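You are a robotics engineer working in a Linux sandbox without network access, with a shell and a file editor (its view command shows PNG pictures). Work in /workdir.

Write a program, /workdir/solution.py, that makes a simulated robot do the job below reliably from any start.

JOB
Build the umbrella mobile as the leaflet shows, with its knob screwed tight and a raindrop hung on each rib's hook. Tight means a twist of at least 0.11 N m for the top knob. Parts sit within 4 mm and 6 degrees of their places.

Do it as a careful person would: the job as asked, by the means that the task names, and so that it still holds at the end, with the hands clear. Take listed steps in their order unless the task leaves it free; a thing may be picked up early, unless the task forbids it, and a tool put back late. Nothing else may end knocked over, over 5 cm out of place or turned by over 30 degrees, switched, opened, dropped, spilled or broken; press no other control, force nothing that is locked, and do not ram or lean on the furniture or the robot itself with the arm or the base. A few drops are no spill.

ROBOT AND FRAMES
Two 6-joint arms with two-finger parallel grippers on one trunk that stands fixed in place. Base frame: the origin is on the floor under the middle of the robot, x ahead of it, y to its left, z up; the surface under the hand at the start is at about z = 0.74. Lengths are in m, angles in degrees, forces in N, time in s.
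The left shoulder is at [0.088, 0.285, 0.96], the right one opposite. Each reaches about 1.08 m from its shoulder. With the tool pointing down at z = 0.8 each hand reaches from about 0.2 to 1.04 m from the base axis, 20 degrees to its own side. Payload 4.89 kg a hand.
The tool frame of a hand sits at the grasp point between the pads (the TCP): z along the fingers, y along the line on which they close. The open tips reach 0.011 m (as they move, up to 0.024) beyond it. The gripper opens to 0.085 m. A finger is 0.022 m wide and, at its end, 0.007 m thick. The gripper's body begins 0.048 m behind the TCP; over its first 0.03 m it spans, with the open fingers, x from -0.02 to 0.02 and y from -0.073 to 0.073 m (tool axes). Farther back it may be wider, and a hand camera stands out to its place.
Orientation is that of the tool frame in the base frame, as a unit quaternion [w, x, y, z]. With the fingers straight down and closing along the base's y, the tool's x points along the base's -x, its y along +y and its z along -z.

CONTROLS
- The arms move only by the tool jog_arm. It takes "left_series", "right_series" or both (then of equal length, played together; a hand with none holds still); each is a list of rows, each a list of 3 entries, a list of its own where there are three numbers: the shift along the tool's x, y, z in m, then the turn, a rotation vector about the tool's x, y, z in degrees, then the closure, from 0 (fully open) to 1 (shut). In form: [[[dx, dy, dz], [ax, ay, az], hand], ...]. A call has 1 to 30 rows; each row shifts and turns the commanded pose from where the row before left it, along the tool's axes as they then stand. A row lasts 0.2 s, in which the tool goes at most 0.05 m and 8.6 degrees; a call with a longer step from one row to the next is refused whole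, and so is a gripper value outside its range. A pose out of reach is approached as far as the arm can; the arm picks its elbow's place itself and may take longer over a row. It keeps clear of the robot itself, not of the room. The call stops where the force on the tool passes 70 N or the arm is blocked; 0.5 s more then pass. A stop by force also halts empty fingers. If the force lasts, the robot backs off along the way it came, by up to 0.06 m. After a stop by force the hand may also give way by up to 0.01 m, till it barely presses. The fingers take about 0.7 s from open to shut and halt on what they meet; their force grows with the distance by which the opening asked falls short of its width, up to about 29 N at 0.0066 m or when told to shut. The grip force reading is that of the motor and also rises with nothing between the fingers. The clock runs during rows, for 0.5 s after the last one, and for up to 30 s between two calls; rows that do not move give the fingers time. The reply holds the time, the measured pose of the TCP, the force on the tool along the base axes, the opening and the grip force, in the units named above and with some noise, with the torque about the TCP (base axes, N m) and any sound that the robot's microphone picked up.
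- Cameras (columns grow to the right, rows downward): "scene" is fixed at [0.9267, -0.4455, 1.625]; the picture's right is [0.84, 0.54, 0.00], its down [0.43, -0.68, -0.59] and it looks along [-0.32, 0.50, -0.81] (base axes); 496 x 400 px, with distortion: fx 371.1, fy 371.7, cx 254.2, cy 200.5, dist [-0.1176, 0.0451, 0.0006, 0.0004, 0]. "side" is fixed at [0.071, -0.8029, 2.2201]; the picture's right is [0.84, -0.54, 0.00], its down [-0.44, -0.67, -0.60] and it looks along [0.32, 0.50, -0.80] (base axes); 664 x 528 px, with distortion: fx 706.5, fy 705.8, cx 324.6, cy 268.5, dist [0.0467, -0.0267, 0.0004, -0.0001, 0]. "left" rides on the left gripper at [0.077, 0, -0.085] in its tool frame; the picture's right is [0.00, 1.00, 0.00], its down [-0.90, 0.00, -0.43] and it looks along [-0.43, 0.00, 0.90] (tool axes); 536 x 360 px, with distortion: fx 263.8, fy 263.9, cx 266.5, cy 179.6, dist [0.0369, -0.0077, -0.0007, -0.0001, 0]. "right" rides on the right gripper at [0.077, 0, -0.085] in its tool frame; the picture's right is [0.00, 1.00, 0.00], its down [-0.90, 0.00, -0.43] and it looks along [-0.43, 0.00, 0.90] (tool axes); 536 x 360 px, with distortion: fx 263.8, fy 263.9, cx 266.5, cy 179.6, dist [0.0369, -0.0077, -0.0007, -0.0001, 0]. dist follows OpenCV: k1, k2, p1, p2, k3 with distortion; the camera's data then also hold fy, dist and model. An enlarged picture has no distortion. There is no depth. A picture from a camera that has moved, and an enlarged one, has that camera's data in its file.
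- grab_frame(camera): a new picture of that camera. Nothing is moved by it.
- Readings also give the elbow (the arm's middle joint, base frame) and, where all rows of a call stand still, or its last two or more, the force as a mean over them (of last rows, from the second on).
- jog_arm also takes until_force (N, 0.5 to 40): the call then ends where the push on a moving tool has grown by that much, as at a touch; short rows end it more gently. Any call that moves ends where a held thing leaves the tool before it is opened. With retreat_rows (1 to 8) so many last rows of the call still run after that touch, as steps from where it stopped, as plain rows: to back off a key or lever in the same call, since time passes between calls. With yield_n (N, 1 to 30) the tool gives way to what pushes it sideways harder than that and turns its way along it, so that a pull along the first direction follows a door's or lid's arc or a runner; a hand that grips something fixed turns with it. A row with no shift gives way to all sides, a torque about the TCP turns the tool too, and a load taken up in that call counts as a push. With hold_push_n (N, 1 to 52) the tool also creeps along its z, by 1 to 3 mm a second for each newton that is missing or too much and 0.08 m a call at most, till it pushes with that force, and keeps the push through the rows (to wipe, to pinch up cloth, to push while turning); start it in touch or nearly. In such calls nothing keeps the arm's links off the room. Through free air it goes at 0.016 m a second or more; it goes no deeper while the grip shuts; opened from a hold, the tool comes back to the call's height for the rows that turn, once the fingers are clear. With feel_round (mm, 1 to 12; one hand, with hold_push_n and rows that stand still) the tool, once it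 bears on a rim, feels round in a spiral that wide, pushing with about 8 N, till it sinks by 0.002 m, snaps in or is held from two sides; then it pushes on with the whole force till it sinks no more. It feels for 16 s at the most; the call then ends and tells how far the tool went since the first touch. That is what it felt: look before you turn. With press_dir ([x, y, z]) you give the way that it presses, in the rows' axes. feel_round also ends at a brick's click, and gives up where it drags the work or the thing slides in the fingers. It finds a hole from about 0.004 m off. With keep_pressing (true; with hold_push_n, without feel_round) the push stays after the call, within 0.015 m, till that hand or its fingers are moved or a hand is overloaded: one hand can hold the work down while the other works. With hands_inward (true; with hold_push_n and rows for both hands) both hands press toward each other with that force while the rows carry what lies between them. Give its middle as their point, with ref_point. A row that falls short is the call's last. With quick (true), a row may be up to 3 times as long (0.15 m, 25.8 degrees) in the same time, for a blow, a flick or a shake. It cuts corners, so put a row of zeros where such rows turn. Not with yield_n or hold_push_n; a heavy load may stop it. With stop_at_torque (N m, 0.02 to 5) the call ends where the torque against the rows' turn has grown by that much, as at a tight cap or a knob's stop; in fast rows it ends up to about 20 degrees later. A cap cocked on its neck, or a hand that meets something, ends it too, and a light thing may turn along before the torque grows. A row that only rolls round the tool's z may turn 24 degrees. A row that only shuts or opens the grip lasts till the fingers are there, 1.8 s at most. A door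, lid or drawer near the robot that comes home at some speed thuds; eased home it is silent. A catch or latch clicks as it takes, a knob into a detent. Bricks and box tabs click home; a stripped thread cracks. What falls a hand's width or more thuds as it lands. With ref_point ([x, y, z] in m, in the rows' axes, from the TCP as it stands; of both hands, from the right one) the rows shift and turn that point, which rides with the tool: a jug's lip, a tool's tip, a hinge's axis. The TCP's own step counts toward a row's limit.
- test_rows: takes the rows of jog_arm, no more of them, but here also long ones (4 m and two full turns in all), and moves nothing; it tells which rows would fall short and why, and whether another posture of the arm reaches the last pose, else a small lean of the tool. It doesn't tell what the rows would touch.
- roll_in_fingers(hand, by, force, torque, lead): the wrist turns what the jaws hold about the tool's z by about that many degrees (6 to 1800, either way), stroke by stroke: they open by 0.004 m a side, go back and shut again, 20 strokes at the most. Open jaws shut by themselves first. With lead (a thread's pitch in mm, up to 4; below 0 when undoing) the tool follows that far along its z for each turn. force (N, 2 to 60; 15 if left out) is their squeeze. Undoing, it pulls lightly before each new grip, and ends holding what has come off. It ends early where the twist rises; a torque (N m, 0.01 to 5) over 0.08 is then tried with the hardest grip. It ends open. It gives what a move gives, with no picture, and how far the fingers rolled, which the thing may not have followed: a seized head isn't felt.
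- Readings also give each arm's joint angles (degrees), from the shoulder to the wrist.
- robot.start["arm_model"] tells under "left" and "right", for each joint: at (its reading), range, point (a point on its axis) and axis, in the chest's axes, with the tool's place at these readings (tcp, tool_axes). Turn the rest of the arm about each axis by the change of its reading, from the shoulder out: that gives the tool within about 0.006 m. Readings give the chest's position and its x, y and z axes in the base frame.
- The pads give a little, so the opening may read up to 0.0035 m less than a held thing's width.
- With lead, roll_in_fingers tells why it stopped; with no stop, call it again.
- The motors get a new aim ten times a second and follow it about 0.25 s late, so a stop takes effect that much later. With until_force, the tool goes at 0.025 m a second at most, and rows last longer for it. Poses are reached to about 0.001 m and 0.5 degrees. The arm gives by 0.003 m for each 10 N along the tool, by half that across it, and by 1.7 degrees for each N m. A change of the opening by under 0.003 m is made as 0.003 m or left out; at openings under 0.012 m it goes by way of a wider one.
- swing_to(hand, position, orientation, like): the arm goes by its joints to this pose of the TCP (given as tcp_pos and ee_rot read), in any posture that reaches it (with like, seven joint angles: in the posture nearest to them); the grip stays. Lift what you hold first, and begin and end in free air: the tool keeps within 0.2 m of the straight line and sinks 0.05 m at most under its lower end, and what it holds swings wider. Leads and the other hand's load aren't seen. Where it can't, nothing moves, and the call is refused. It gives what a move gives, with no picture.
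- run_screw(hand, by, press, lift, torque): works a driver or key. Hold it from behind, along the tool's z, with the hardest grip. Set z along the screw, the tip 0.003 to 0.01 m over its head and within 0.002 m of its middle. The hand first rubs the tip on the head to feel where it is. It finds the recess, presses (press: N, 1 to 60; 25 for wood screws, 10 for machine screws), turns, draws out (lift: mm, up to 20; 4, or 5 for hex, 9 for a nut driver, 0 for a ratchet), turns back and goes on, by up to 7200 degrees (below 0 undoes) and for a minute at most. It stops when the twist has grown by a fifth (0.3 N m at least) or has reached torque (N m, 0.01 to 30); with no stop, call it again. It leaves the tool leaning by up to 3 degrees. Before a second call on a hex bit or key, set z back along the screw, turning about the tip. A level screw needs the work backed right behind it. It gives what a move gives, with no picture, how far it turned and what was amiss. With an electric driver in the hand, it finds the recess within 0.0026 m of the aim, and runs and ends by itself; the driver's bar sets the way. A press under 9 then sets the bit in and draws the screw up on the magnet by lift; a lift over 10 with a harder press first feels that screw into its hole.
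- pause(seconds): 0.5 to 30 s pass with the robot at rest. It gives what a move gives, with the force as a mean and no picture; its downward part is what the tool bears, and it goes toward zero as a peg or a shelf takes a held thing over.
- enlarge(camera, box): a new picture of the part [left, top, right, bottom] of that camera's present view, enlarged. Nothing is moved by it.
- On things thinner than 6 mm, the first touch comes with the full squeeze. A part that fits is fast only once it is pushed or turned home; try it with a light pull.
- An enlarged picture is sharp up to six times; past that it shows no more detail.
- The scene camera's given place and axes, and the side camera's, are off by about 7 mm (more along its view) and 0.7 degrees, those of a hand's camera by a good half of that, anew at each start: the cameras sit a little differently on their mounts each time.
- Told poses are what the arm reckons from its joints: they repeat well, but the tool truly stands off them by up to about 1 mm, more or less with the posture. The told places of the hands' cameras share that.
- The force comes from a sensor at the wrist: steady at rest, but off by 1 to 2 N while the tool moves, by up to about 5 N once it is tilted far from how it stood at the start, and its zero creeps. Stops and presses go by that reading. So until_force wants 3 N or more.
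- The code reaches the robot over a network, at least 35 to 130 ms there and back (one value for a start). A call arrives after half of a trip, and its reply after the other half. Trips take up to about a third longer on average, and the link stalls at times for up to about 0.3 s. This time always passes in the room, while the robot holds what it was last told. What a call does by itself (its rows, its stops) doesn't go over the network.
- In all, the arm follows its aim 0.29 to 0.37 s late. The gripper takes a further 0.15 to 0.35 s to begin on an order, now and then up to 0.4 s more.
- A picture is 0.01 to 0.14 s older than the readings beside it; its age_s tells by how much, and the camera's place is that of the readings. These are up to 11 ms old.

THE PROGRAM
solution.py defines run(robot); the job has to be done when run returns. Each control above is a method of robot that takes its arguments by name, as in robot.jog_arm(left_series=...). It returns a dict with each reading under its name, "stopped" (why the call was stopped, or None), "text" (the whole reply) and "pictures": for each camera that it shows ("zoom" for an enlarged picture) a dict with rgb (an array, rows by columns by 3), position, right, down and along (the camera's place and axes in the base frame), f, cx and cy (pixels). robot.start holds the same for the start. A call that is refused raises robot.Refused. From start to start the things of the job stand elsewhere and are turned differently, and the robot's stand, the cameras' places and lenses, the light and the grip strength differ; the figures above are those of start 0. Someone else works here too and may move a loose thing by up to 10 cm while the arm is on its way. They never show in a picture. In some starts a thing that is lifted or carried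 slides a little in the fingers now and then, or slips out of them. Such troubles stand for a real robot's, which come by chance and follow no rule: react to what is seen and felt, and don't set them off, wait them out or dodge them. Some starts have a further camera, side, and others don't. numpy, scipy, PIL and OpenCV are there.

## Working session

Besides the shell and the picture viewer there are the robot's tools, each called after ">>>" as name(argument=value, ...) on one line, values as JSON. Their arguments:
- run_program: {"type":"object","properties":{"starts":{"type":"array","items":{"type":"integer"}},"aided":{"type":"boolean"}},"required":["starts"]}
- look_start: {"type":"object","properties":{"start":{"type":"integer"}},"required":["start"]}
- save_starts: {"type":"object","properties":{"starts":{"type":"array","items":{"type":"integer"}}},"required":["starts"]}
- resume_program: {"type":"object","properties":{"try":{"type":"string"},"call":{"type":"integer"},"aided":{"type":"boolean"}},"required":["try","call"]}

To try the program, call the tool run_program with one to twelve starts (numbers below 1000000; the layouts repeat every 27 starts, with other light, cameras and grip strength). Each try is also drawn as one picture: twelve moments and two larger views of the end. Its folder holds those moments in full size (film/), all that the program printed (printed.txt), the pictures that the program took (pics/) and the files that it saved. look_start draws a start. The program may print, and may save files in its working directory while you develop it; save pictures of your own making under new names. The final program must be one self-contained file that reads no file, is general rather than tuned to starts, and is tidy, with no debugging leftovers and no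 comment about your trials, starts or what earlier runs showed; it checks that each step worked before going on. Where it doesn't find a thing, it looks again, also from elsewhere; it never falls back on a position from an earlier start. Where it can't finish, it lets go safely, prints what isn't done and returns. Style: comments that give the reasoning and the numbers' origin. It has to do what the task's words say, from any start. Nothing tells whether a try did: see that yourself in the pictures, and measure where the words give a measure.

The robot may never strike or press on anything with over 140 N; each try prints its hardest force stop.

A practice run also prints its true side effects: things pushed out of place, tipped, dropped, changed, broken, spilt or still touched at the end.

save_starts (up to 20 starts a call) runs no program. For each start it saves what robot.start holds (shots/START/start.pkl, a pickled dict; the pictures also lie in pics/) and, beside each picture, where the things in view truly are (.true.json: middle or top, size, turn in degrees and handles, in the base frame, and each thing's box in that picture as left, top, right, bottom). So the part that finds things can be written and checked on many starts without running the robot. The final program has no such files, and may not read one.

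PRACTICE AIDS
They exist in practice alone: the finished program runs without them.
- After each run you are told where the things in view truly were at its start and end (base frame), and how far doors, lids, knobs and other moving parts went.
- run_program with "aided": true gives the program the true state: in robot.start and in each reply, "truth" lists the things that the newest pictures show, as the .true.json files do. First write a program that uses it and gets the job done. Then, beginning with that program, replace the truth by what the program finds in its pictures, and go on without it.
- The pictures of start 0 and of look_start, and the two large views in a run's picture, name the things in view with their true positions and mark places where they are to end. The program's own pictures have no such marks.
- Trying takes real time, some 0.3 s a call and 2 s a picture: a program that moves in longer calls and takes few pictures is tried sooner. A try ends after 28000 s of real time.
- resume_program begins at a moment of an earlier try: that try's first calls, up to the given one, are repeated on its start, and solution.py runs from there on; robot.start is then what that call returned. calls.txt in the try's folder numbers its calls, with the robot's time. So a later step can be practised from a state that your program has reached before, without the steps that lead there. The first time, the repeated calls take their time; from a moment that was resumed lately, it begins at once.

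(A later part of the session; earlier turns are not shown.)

View /workdir/v/a.png

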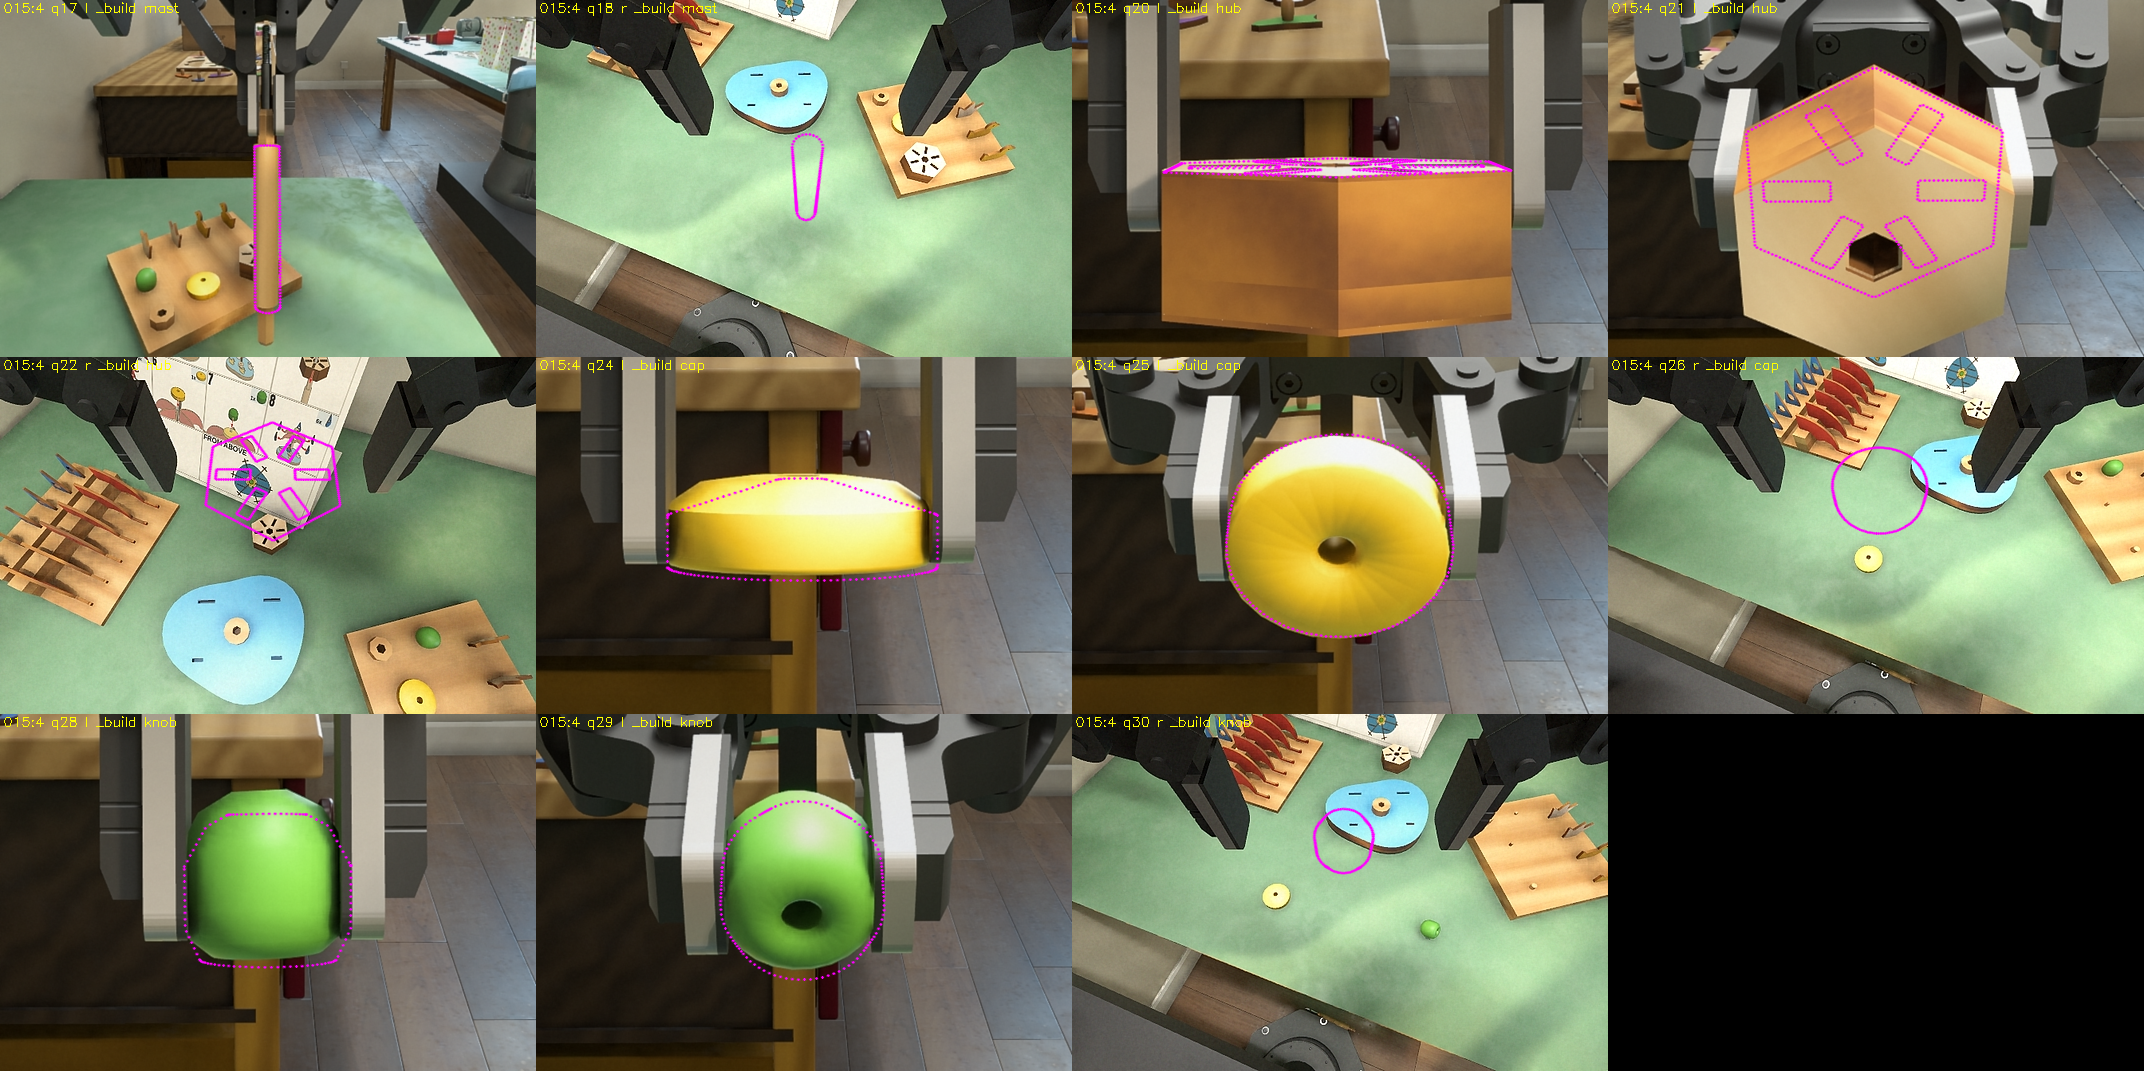

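```bash
cd /workdir; ls; wc -l src/*.py dev/*.py build.py; cat build.py
```

```text
build.py
dev
pics
runs
shots
solution.py
src
start0
v
    4 src/00_head.py
   63 src/10_frames.py
  256 src/20_vision.py
   88 src/30_parts.py
  158 src/40_arm.py
  370 src/50_job.py
   58 dev/cal0.py
   25 dev/cal1.py
    8 dev/cal2.py
   21 dev/ex1.py
   36 dev/ex2.py
   54 dev/ex_lib.py
   57 dev/hooks.py
   16 dev/mont.py
   13 dev/rep.py
   17 dev/show.py
   16 dev/stat.py
   10 dev/t.py
   39 dev/tools.py
   26 dev/x1.py
   15 dev/x2.py
   10 build.py
 1360 total
import sys,glob
a=dict(x.split('=',1) for x in sys.argv[1:] if '=' in x)
s=''.join(open(f).read() for f in sorted(glob.glob('/workdir/src/*.py')))
if 'final' in sys.argv:
    s=''.join(l for l in s.splitlines(True) if not l.rstrip().endswith('# DEV'))
else:
    s+=open('/workdir/dev/hooks.py').read()
    s+='RESUME = %r\nSTOP_AT = %r\n'%(open(a['resume'],'rb').read() if 'resume' in a else None,a.get('stop'))
    if 'extra' in a: s+=open(a['extra']).read()
compile(s,'solution.py','exec'); open('/workdir/solution.py','w').write(s); print(len(s.splitlines()),'lines')
```

```bash
cd /workdir; cat src/00_head.py src/10_frames.py src/20_vision.py
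```

```text
"""Builds the umbrella mobile."""

from dataclasses import dataclass

import cv2
import numpy as np
from scipy.spatial.transform import Rotation

MM = 0.001


# ---------------------------------------------------------------------------
# Frames. A pose is a 4 x 4 matrix in metres; angles are in degrees.
# ---------------------------------------------------------------------------

def shift(x=0.0, y=0.0, z=0.0):
    T = np.eye(4)
    T[:3, 3] = x, y, z
    return T


def turn(x=0.0, y=0.0, z=0.0):
    """A turn by the rotation vector (x, y, z)."""
    T = np.eye(4)
    T[:3, :3] = cv2.Rodrigues(np.radians([x, y, z]).astype(float))[0]
    return T


def nudge(v):
    """A small change of pose: three shifts in mm, then three turns in degrees."""
    return shift(*(np.asarray(v[:3]) * MM)) @ turn(*v[3:6])


def as_nudge(T):
    return np.r_[T[:3, 3] / MM, Rotation.from_matrix(T[:3, :3]).as_rotvec(degrees=True)]


def inv(T):
    return np.linalg.inv(T)


def carry(T, points):
    return np.asarray(points, float) @ T[:3, :3].T + T[:3, 3]


def place(T):
    return T[:3, 3].copy()


def yaw_of(T):
    return np.degrees(np.arctan2(T[1, 0], T[0, 0]))


def bearing(v):
    return np.degrees(np.arctan2(v[1], v[0]))


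def wrap(angle, period=360.0):
    return (angle + period / 2) % period - period / 2


def upright(p, yaw):
    return shift(*p) @ turn(z=yaw)


def unit(v):
    return v / np.maximum(np.linalg.norm(v, axis=-1, keepdims=True), 1e-12)


# ---------------------------------------------------------------------------
# Vision. Every part has a face of one colour and a known outline. The outline
# is laid into the picture, the nearest border of that colour is sought along
# each normal, and the pose is solved for by least squares.
# ---------------------------------------------------------------------------

class View:
    """An enlarged, hence undistorted, picture with the camera's pose."""

    def __init__(self, picture, offset, mount):
        axes = np.array([picture[k] for k in ("right", "down", "along")], float).T
        self.told = shift(*picture["position"])
        self.told[:3, :3] = Rotation.from_matrix(axes).as_matrix()
        self.pose = offset @ self.told @ mount
        self.f = float(picture["f"])
        self.centre = np.array([picture["cx"], picture["cy"]], float)
        self.rgb = cv2.GaussianBlur(np.asarray(picture["rgb"], np.float32), (0, 0), 0.7)
        self.size = np.array(self.rgb.shape[1::-1])

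    def pixels(self, points):
        """Where points, given in the camera's frame, lie in the picture."""
        return self.centre + self.f * points[..., :2] / np.maximum(points[..., 2:], 0.01)

    def project(self, points):
        return self.pixels(carry(inv(self.pose), points))

    def on_level(self, pixels, z):
        """The points at height z that these pixels show."""
        pixels = np.asarray(pixels, float)
        rays = np.concatenate([(pixels - self.centre) / self.f, np.ones_like(pixels[..., :1])], -1)
        rays = rays @ self.pose[:3, :3].T
        eye = place(self.pose)
        return eye + rays * (z - eye[2]) / np.minimum(rays[..., 2:], -1e-3)

    def shows(self, pixels, margin=2):
        return np.all((pixels >= margin) & (pixels <= self.size - 1 - margin), axis=-1)

    def colours(self, pixels):
        return cv2.remap(self.rgb, pixels.astype(np.float32), None, cv2.INTER_LINEAR,
                         borderMode=cv2.BORDER_REPLICATE)


def tint(rgb):
    """Red and blue against green, which shade leaves alone, and the brightness; all as logs."""
    r, g, b = np.moveaxis(np.log(rgb + 12.0), -1, 0)
    return np.stack([r - g, b - g, (r + g + b) / 3], -1)


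class Paint:
    """A colour, as ranges of red against green, blue against green and blue against red."""

    def __init__(self, rg=(-9, 9), bg=(-9, 9), br=(-9, 9)):
        self.low, self.high = np.array([rg, bg, br], float).T

    def member(self, rgb):
        t = tint(rgb)
        t[..., 2] = t[..., 1] - t[..., 0]
        return np.clip(0.5 + np.minimum(t - self.low, self.high - t).min(-1) / 0.12, 0, 1)

    def likeness(self, lines):
        """As member, narrowed to the tone that the inner halves of these lines have in this light."""
        like, t = self.member(lines), tint(lines)
        half = lines.shape[1] // 2
        inner = t[:, :half][like[:, :half] > 0.5]
        if len(inner) < 10:
            return 0 * like
        return like * np.exp(-0.5 * np.sum(((t - np.median(inner, 0)) / [0.25, 0.25, 0.7]) ** 2, -1))


class Outline:
    """Points along the border of a face, with the border's direction and the way out of the face."""

    def __init__(self, points, along, outward, paint):
        self.points, self.along, self.outward, self.paint = points, along, outward, paint

    def seen_from(self, eye):
        return self


def flat_outline(corners, frame, paint, spacing=1.5, hole=False, skip=()):
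    """The outline of a polygon (mm) in the x-y plane of frame, less the sides named in skip."""
    corners = np.asarray(corners, float)
    ends = np.roll(corners, -1, axis=0)
    area = np.sum(corners[:, 0] * ends[:, 1] - corners[:, 1] * ends[:, 0])
    side = np.sign(area) * (-1 if hole else 1)
    points, along = [], []
    for i, (a, b) in enumerate(zip(corners, ends)):
        n = 0 if i in skip else int(round(np.linalg.norm(b - a) / spacing))
        for s in (np.arange(n) + 0.5) / max(n, 1):
            points.append([*(a + s * (b - a)) * MM, 0])
            along.append([*unit(b - a), 0])
    along = np.array(along)
    outward = side * np.cross(along, [0, 0, 1])
    R = frame[:3, :3]
    return Outline(carry(frame, points), along @ R.T, outward @ R.T, paint)


def joined(*outlines):
    fields = [np.concatenate([getattr(o, k) for o in outlines]) for k in ("points", "along", "outward")]
    return Outline(*fields, outlines[0].paint)


class Plate:
    """A flat part in its x-z plane, 4 mm thick. The face toward the camera is the one seen."""

    def __init__(self, corners, paint, hole=None):
        self.corners, self.faces = np.asarray(corners, float), []
        for y in (-2 * MM, 2 * MM):
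            frame = shift(y=y) @ turn(x=90)
            rims = [flat_outline(corners, frame, paint, 1.0)]
            rims += [] if hole is None else [flat_outline(hole, frame, paint, 1.0, hole=True)]
            self.faces.append(joined(*rims))
        self.points, self.paint = np.concatenate([face.points for face in self.faces]), paint

    def seen_from(self, eye):
        return self.faces[int(eye[1] > 0)]


class Silhouette:
    """A convex body, given by its corners (mm). Its outline depends on where it is seen from."""

    def __init__(self, corners, paint, spacing=1.0):
        self.points, self.paint, self.spacing = np.asarray(corners, float) * MM, paint, spacing * MM

    def seen_from(self, eye):
        middle = self.points.mean(0)
        ahead = unit(middle - eye)
        across = np.linalg.svd(ahead[None])[2][1:]
        rays = self.points - eye
        flat = 1000 * (rays @ across.T) / (rays @ ahead)[:, None]
        rim = self.points[cv2.convexHull(flat.astype(np.float32), returnPoints=False)[:, 0]]
        sides = np.roll(rim, -1, axis=0) - rim
        lengths = np.linalg.norm(sides, axis=1)
        ends = np.cumsum(lengths)
        walked = np.arange(0, ends[-1], self.spacing)
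        i = np.searchsorted(ends, walked)
        along = unit(sides)[i]
        points = rim[i] + along * (walked - ends[i] + lengths[i])[:, None]
        outward = unit(np.cross(along, points - eye))
        outward *= np.sign(np.sum(outward * (points - middle), axis=1))[:, None]
        return Outline(points, along, outward, self.paint)


def normals_in_picture(view, T, outline):
    """An outline's pixels and outward normals; T is the part's pose in the camera's frame."""
    at = view.pixels(carry(T, outline.points))
    along = unit(view.pixels(carry(T, outline.points + 1e-4 * outline.along)) - at)
    out = view.pixels(carry(T, outline.points + 1e-4 * outline.outward)) - at
    normal = along[:, ::-1] * [1, -1]
    return at, normal * np.sign(np.sum(normal * out, axis=1))[:, None]


def find_borders(view, at, normal, paint, reach):
    """How far out along each normal the paint ends (pixels), and how clearly (0 to 1)."""
    steps = np.arange(-reach - 5, reach + 6)
    line = at[:, None] + steps[None, :, None] * normal[:, None]
    side = normal[:, None, ::-1] * [1, -1]
    rgb = (view.colours(line) + view.colours(line + side) + view.colours(line - side)) / 3
    like = paint.likeness(rgb) * view.shows(line)
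    slope = np.linalg.norm(rgb[:, 2:] - rgb[:, :-2], axis=-1)
    contrast = slope / (np.linalg.norm(rgb[:, 1:-1], axis=-1) + 30)
    k = np.arange(5, len(steps) - 5)
    here, before, after = slope[:, k - 1], slope[:, k - 2], slope[:, k]
    inside = np.maximum(like[:, k - 2], like[:, k - 3])
    outside = np.minimum(like[:, k + 2], like[:, k + 3])
    # A step of 12 % over two pixels is well above the grain and counts in full.
    score = np.minimum(contrast[:, k - 1] / 0.12, 1) * np.maximum(inside - 0.8 * outside, 0)
    score *= (here >= before) & (here > after) & view.shows(line[:, k + 3])
    best = np.argmax(score * np.exp(-0.5 * (steps[k] / (0.8 * reach)) ** 2), axis=1)
    pick = np.arange(len(at)), best
    bend = np.minimum(before[pick] - 2 * here[pick] + after[pick], -1e-6)
    return steps[k][best] + np.clip(0.5 * (before[pick] - after[pick]) / bend, -0.5, 0.5), score[pick]


def fit(sights, poses, spread, reaches=(6, 3, 1.5, 0.8), start=None):
    """Fits outlines to pictures.

    sights lists (view, outline) pairs; poses(x) gives, for each, the part's pose in the
    camera's frame. spread says how far each unknown may lie from zero, reaches how far
    (mm) borders are sought in each round. Returns x and, for each sight, the share of
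    the outline that was found where x puts it.
    """
    spread = np.asarray(spread, float)
    x = np.zeros(len(spread)) if start is None else np.array(start, float)
    for reach in reaches:
        found = []
        for (view, model), T in zip(sights, poses(x)):
            outline = model.seen_from(place(inv(T)))
            at, normal = normals_in_picture(view, T, outline)
            scale = view.f * MM / max(np.median(carry(T, outline.points)[:, 2]), 0.02)
            offset, score = find_borders(view, at, normal, outline.paint, int(max(reach * scale, 3)))
            found.append((view, outline.points, at + offset[:, None] * normal, normal, score, scale))

        def misses(x):
            return [np.sum((view.pixels(carry(T, points)) - border) * normal, axis=1)
                    for (view, points, border, normal, _, _), T in zip(found, poses(x))]

        for tight in (1.0, 0.6, 0.35, 0.35):
            miss = misses(x)
            # Points far off are other edges and get no say. Neighbours share their errors,
            # so a point is trusted to about a pixel only, not to the tenth that it repeats to.
            weight = np.concatenate([s[4] / (1 + (m / max(0.5 * tight * reach * s[5], 0.7)) ** 2) ** 2
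                                     for s, m in zip(found, miss)])
            miss = np.concatenate(miss)
            J = np.stack([np.concatenate(misses(x + 1e-3 * e)) - miss for e in np.eye(len(x))], 1) / 1e-3
            H = J.T @ (weight[:, None] * J) + np.diag(spread ** -2)
            x = x - np.linalg.solve(H, J.T @ (weight * miss) + x / spread ** 2)
    shares = [np.mean((s[4] > 0.25) & (np.abs(m) < max(0.25 * s[5], 1.0))) for s, m in zip(found, misses(x))]
    return x, np.array(shares)


def refit(views, models, T, spread, reaches=(5, 2.5, 1.2, 0.8)):
    """The pose near T at which the models best fit the views, and the shares found, view by model.

    spread holds how far it may shift (mm) and turn (degrees), in T's axes; zero holds it fixed.
    """
    free = np.flatnonzero(spread)

    def moved(x):
        return T @ nudge(np.eye(6)[:, free] @ x)

    sights = [(view, model) for view in views for model in models]
    x, shares = fit(sights, lambda x: [inv(view.pose) @ moved(x) for view, _ in sights],
                    np.asarray(spread)[free], reaches)
    return moved(x), shares.reshape(len(views), -1)


def search(view, patches, level, around, half, cell, yaws):
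    """Where a level pattern of coloured patches best matches the picture, with no first guess.

    patches lists (paint, height in mm over level, corners in mm). The picture is laid flat at
    each patch's height, in cells of the given size up to half from around. A patch scores by its
    paint inside it, less that in a band round it. Returns the best pose and its score (up to 1).
    """
    n = int(half / cell)
    grid = np.stack(np.meshgrid(*[np.arange(-n, n + 1) * cell] * 2), -1) + around[:2]
    maps = []
    for paint, height, _ in patches:
        at = view.project(np.dstack([grid, np.full(grid.shape[:2], level + height * MM)]))
        maps.append((paint.member(view.colours(at)) * view.shows(at)).astype(np.float32))
    k = int(max(np.linalg.norm(corners, axis=1).max() for _, _, corners in patches) * MM / cell) + 5
    best = (None, -1.0)
    for yaw in yaws:
        score = 0
        for flat, (_, _, corners) in zip(maps, patches):
            inside = np.zeros((2 * k + 1, 2 * k + 1), np.uint8)
            turned = corners @ turn(z=yaw)[:2, :2].T * MM / cell + k
            cv2.fillPoly(inside, [np.round(turned * 16).astype(np.int32)], 1, shift=4)
            band = cv2.dilate(inside, np.ones((7, 7), np.uint8)) - inside
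            stencil = (inside / inside.sum() - band / band.sum()).astype(np.float32)
            score = score + cv2.filter2D(flat, -1, stencil, borderType=cv2.BORDER_CONSTANT) / len(patches)
        if score.max() > best[1]:
            best = upright([*grid[np.unravel_index(score.argmax(), score.shape)], level], yaw), score.max()
    return best
```

```bash
cd /workdir; cat src/30_parts.py src/40_arm.py
```

```text
# ---------------------------------------------------------------------------
# The kit. Sizes are in mm, measured in enlarged pictures of the parts; the
# colour ranges leave room for shade, colour cast and overexposure.
# ---------------------------------------------------------------------------

def ngon(n, radius, first=0.0):
    a = np.radians(first + np.arange(n) * 360 / n)
    return radius * np.c_[np.cos(a), np.sin(a)]


def hexagon(across_flats):
    """With flats facing along x."""
    return ngon(6, across_flats / np.sqrt(3), 30)


def box(length, width, x=0.0, y=0.0):
    return np.array([(-1, -1), (1, -1), (1, 1), (-1, 1)]) * [length / 2, width / 2] + [x, y]


def stack(*layers):
    """The corners of a body from its layers, each a polygon and a height."""
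    return np.concatenate([np.c_[corners, np.full(len(corners), z)] for corners, z in layers])


def lathe(*profile):
    return stack(*[(ngon(32, radius), z) for radius, z in profile])


def at(x=0.0, y=0.0, z=0.0):
    return shift(x * MM, y * MM, z * MM)


BLUE = Paint(br=(0.2, 9), bg=(-0.08, 9))
WOOD = Paint(br=(-1.2, -0.25), rg=(0.0, 0.6))
PALE_WOOD = Paint(br=(-0.75, 0.05), rg=(-0.06, 0.4))
RED = Paint(rg=(0.62, 9))
YELLOW = Paint(rg=(-0.12, 0.5), bg=(-9, -0.62))
GREEN = Paint(rg=(-9, -0.08), bg=(-9, -0.45))
GREY = Paint(rg=(-0.11, 0.3), bg=(-0.35, 0.15))

TABLE = 0.74
LEVEL = np.eye(4)

# The base: origin on its top, in the axis of the collar; x toward its narrow end.
BASE_HEIGHT = 22
_a = np.radians(np.arange(0, 360, 3))
PUDDLE = ngon(120, 1) * (88 + 8.9 * np.cos(2 * _a) + 6.03 * np.cos(3 * _a) - 5.06 * np.sin(3 * _a))[:, None]
DUCK_SLOTS = [(46, -42), (-48, -42)]
SPLASH_SLOTS = [(52, 34), (-52, 34)]
BASE_TOP = joined(flat_outline(PUDDLE, LEVEL, BLUE, 2.5),
                  *[flat_outline(box(length, 5.7, *slot), LEVEL, BLUE, hole=True)
                    for length, slots in ((25.8, DUCK_SLOTS), (15.8, SPLASH_SLOTS)) for slot in slots])
BASE_PATCHES = [(BLUE, 0, PUDDLE)]

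# The tray and the rack: origin in the middle of the board's top.
TRAY_HEIGHT, RACK_HEIGHT = 20, 8
TRAY = Silhouette(stack((box(200, 216), 0), (box(200, 216), -TRAY_HEIGHT)), WOOD, 3.0)
TRAY_PATCHES = [(WOOD, 0, box(200, 216))] * 2 + [(YELLOW, 8, ngon(16, 22) + (-43.4, 17.4)),
                                                 (GREEN, 14, ngon(16, 12) + (0.7, 79.7))]
RACK = Silhouette(stack((box(230, 220), 0), (box(230, 220), -RACK_HEIGHT)), WOOD, 3.0)
RACK_PATCHES = [(Paint(br=(-9, -0.25), rg=(0.0, 9)), 0, box(230, 220)),
                (RED, 45, box(70, 200, 18)), (BLUE, 32, box(28, 200, -78))]

# Ducks and splashes: origin on the shoulder, in the middle of the tab.
DUCK = Plate([(-15.2, 0), (15.2, 0), (19.7, 4.5), (20.7, 9.5), (18.4, 15), (13.7, 18.6), (17, 21), (18.8, 23.6),
              (26.9, 26.5), (18.7, 29.3), (16.9, 32.9), (14.2, 34.7), (11, 35.3), (7.8, 34.7), (5.1, 32.9),
              (3.3, 30.2), (2.7, 27), (4.2, 21.6), (-2.5, 21.9), (-8.9, 20.9), (-14.2, 18.5), (-25.8, 24.9),
              (-20.7, 9.1), (-19.3, 3.8)], YELLOW)
_half = np.array([(13.6, 0), (15.3, 9.5), (23.3, 27.3), (22, 28.8), (8.7, 19.9), (1.2, 36)])
SPLASH = Plate(np.r_[_half, _half[::-1] * (-1, 1)], GREY)

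# A rib: origin where the mast's axis meets the hub's top; x toward the hook.
RIB = Plate([(8, 0), (32, 0), (36, -6), (46, -15), (60, -10), (74, -13), (84, -25), (115, -25), (116, -17.5),
             (113, -17.5), (110, -21), (88, -21), (86.5, -10.5), (82.5, -0.7), (76.5, 7.8), (68, 15.7),
             (58, 22.1), (47.5, 26.5), (35, 29.2), (22, 30), (8, 30)], RED)

# A drop: origin in the middle of its lower edge.
_half = np.array([(7, 0), (12, 3.2), (15.7, 8.5), (17, 14.5), (16.6, 19), (1.2, 66)])
DROP = Plate(np.r_[_half, _half[::-1] * (-1, 1)], BLUE, hole=ngon(8, 7.9, 22.5) + (0, 30.7))

# The mast: origin at its foot. The hub: on its top. Cap and knob: on their undersides.
MAST = Silhouette(lathe((8, 23.5), (8, 125.5)), WOOD, 2.0)
HUB = joined(flat_outline(hexagon(56), LEVEL, PALE_WOOD, 1.0),
             *[flat_outline(box(15.2, 5.7, 17.5), turn(z=a), PALE_WOOD, 1.0, hole=True) for a in range(0, 360, 60)])
CAP = Silhouette(lathe((21.8, 0), (21.8, 8.3), (4, 14)), YELLOW)
KNOB = Silhouette(lathe((11, 0), (13.3, 5), (13.4, 15), (9.9, 21.3), (6.4, 23.2)), GREEN)


# ---------------------------------------------------------------------------
# An arm with its gripper and camera.
# ---------------------------------------------------------------------------

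class Trouble(Exception):
    """A step has not worked."""


DOWN = np.diag([-1.0, 1.0, -1.0, 1.0])
CAMERA = shift(0.077, 0, -0.085) @ turn(y=-25.5) @ turn(z=90)


def raised(T, mm):
    return at(z=mm) @ T


def at_height(T, z):
    return shift(z=z - T[2, 3]) @ T


def sighting(point, distance, heading, dip):
    """The tool pose whose camera looks at point along this heading, dipping by this angle."""
    T = turn(z=heading) @ turn(y=dip - 64.5) @ DOWN
    return shift(*(point - carry(T @ CAMERA, [0, 0, distance]))) @ T


class Arm:
    def __init__(self, robot, name):
        self.robot, self.name, self.side = robot, name, 1 if name == "left" else -1
        self.shoulder = np.array([0.06, 0.42 * self.side, 0.96])
        self.mount, self.offset = np.eye(4), np.eye(4)
        picture = robot.start["pictures"][name]
        self.f, self.centre = picture["f"], np.array([picture["cx"], picture["cy"]])
        self.size = np.array(picture["rgb"].shape[1::-1])
        self.read(robot.start)
        self.aim, self.closure = self.pose, 0.0

    def read(self, reply):
        w, x, y, z = reply[self.name + "_ee_rot"]
        T = shift(*reply[self.name + "_tcp_pos"])
        T[:3, :3] = Rotation.from_quat([x, y, z, w]).as_matrix()
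        self.pose = self.offset @ T
        self.force = np.array(reply[self.name + "_force"])
        self.width = reply[self.name + "_grip_width"] / MM

    # From the arm model: the wrist's centre is 0.242 m behind the TCP and 0.133 m beside the plane
    # in which the arm bends; a link of 0.1 m leads to it from the end of the forearm, and upper arm
    # and forearm are 0.817 m together, of which 0.812 m leave the elbow slightly bent.

    def heading(self, T):
        """The bearing of the arm's plane with the tool at T."""
        wrist = (carry(T, [0, 0, -0.242]) - self.shoulder)[:2]
        return bearing(wrist) + self.side * np.degrees(np.arcsin(0.133 / max(np.linalg.norm(wrist), 0.15)))

    def reaches(self, T):
        ahead = turn(z=self.heading(T))[:3, :3]
        wrist = carry(T, [0, 0, -0.242]) - self.shoulder
        forearm = (wrist - 0.1 * unit(np.cross(T[:3, 2], ahead[:, 1]))) @ ahead
        return np.hypot(forearm[0], forearm[2]) < 0.812

    def eased(self, T):
        """T, with the fingers leaning away from the robot as far as it takes to reach it."""
        axis = -turn(z=self.heading(T))[:3, 1]
        for lean in np.arange(0, 45, 0.5):
            leaning = shift(*place(T)) @ turn(*lean * axis) @ shift(*-place(T)) @ T
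            if self.reaches(leaning):
                return leaning
        raise Trouble(f"the {self.name} hand cannot reach that far")

    def posture(self, T):
        """A pose as place, lean and yaw. The wrist rolls 175 degrees either way from the arm's
        heading, so the yaw is counted from there and a move never crosses the wrist's stop."""
        axis = np.cross(T[:3, 2], [0, 0, 1])
        lean = unit(axis) * np.degrees(np.arctan2(np.linalg.norm(axis), -T[2, 2]))
        middle = self.heading(T)
        return np.r_[place(T), lean, middle + wrap(yaw_of(turn(*-lean) @ T @ DOWN) - middle)]

    def roll(self, T):
        return self.posture(T)[6] - self.heading(T)

    def line(self, start, goal, stride):
        """Poses from start to goal, at most stride (mm) and a row's 8.6 degrees apart."""
        a, b = self.posture(start), self.posture(goal)
        n = int(max(np.linalg.norm((b - a)[:3]) / (stride * MM), np.linalg.norm((b - a)[3:]) / 8.4)) + 1
        while True:
            poses = [self.eased(shift(*q[:3]) @ turn(*q[3:6]) @ turn(z=q[6]) @ DOWN) for q in np.linspace(a, b, n + 1)[1:]]
            if all(np.linalg.norm(as_nudge(inv(p) @ q)[3:]) < 8.5 for p, q in zip([start] + poses, poses)):
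                return poses
            n += 1 + n // 4

    def jog(self, poses, **options):
        """Plays the poses as rows. Returns why the robot stopped, if it did."""
        steps = [as_nudge(inv(a) @ b) for a, b in zip([self.aim] + poses, poses)]
        rows = [[(s[:3] * MM).tolist(), s[3:].tolist(), self.closure] for s in steps]
        for i in range(0, len(rows), 30):
            reply = self.robot.jog_arm(**{self.name + "_series": rows[i:i + 30]}, **options)
            self.read(reply)
            if reply["stopped"]:
                self.aim = self.pose
                return reply["stopped"]
        self.aim = poses[-1]
        return None

    def move(self, *goals, stride=40):
        """Straight from goal to goal through free air. A still row keeps each corner sharp."""
        poses = [self.aim]
        for goal in goals:
            poses += self.line(poses[-1], goal, stride)
            poses += poses[-1:]
        stopped = self.jog(poses[1:] + poses[-1:])
        miss = as_nudge(inv(self.aim) @ self.pose)
        if stopped or np.linalg.norm(miss[:3]) > 4 or np.linalg.norm(miss[3:]) > 2:
            self.aim = self.pose
            raise Trouble(f"the {self.name} hand stopped on its way ({stopped or 'it fell short'})")
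        # Rows are relative, so the pose that the robot holds has to be reckoned along. Half of
        # what is missing is put down to that reckoning, the rest to friction in the joints.
        self.aim = shift(*(place(self.pose) - place(self.aim)) / 2) @ self.aim

    def travel(self, goal, height):
        """Up to the given height, across, and down to the goal."""
        top = [at_height(T, max(height, T[2, 3])) for T in (self.aim, goal)]
        self.move(*top, goal)

    def trim(self, goal, tip=(0, 0, 0)):
        """Moves to the goal, and once more if the tip (in the tool's frame) is left beside its place."""
        self.move(goal)
        miss = carry(goal, tip) - carry(self.pose, tip)
        if np.linalg.norm(miss[:2]) > 0.35 * MM:
            self.move(shift(*miss) @ self.aim)

    def feel(self, goal, force, stride=3):
        """Toward the goal till the push has grown by force. Returns whether it has."""
        start = self.aim
        stopped = self.jog(self.line(start, goal, stride), until_force=force)
        if stopped:
            way = unit(place(goal) - place(start))
            self.aim = shift(*way * (way @ (place(self.pose) - place(start)))) @ start
        return bool(stopped)

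    def set_fingers(self, opening):
        self.closure = float(np.clip(1 - opening / 85, 0, 1))
        self.jog([self.aim] * 2)

    def look(self, points=None, margin=10):
        """A picture, enlarged to hold the points with a margin (mm), at most six times."""
        low, high = np.zeros(2), self.size.astype(float)
        if points is not None:
            seen = carry(inv(self.pose @ CAMERA @ self.mount), points)
            depth = np.maximum(seen[:, 2:], 0.03)
            pixels, pad = self.centre + self.f * seen[:, :2] / depth, self.f * margin * MM / depth
            low = np.clip((pixels - pad).min(0), 0, self.size)
            high = np.clip((pixels + pad).max(0), 0, self.size)
        span = self.size * np.clip(np.max((high - low) / self.size), 1 / 6, 1)
        corner = np.clip((low + high - span) / 2, 0, self.size - span)
        reply = self.robot.enlarge(camera=self.name, box=[int(round(v)) for v in (*corner, *(corner + span))])
        return View(reply["pictures"]["zoom"], self.offset, self.mount)
```

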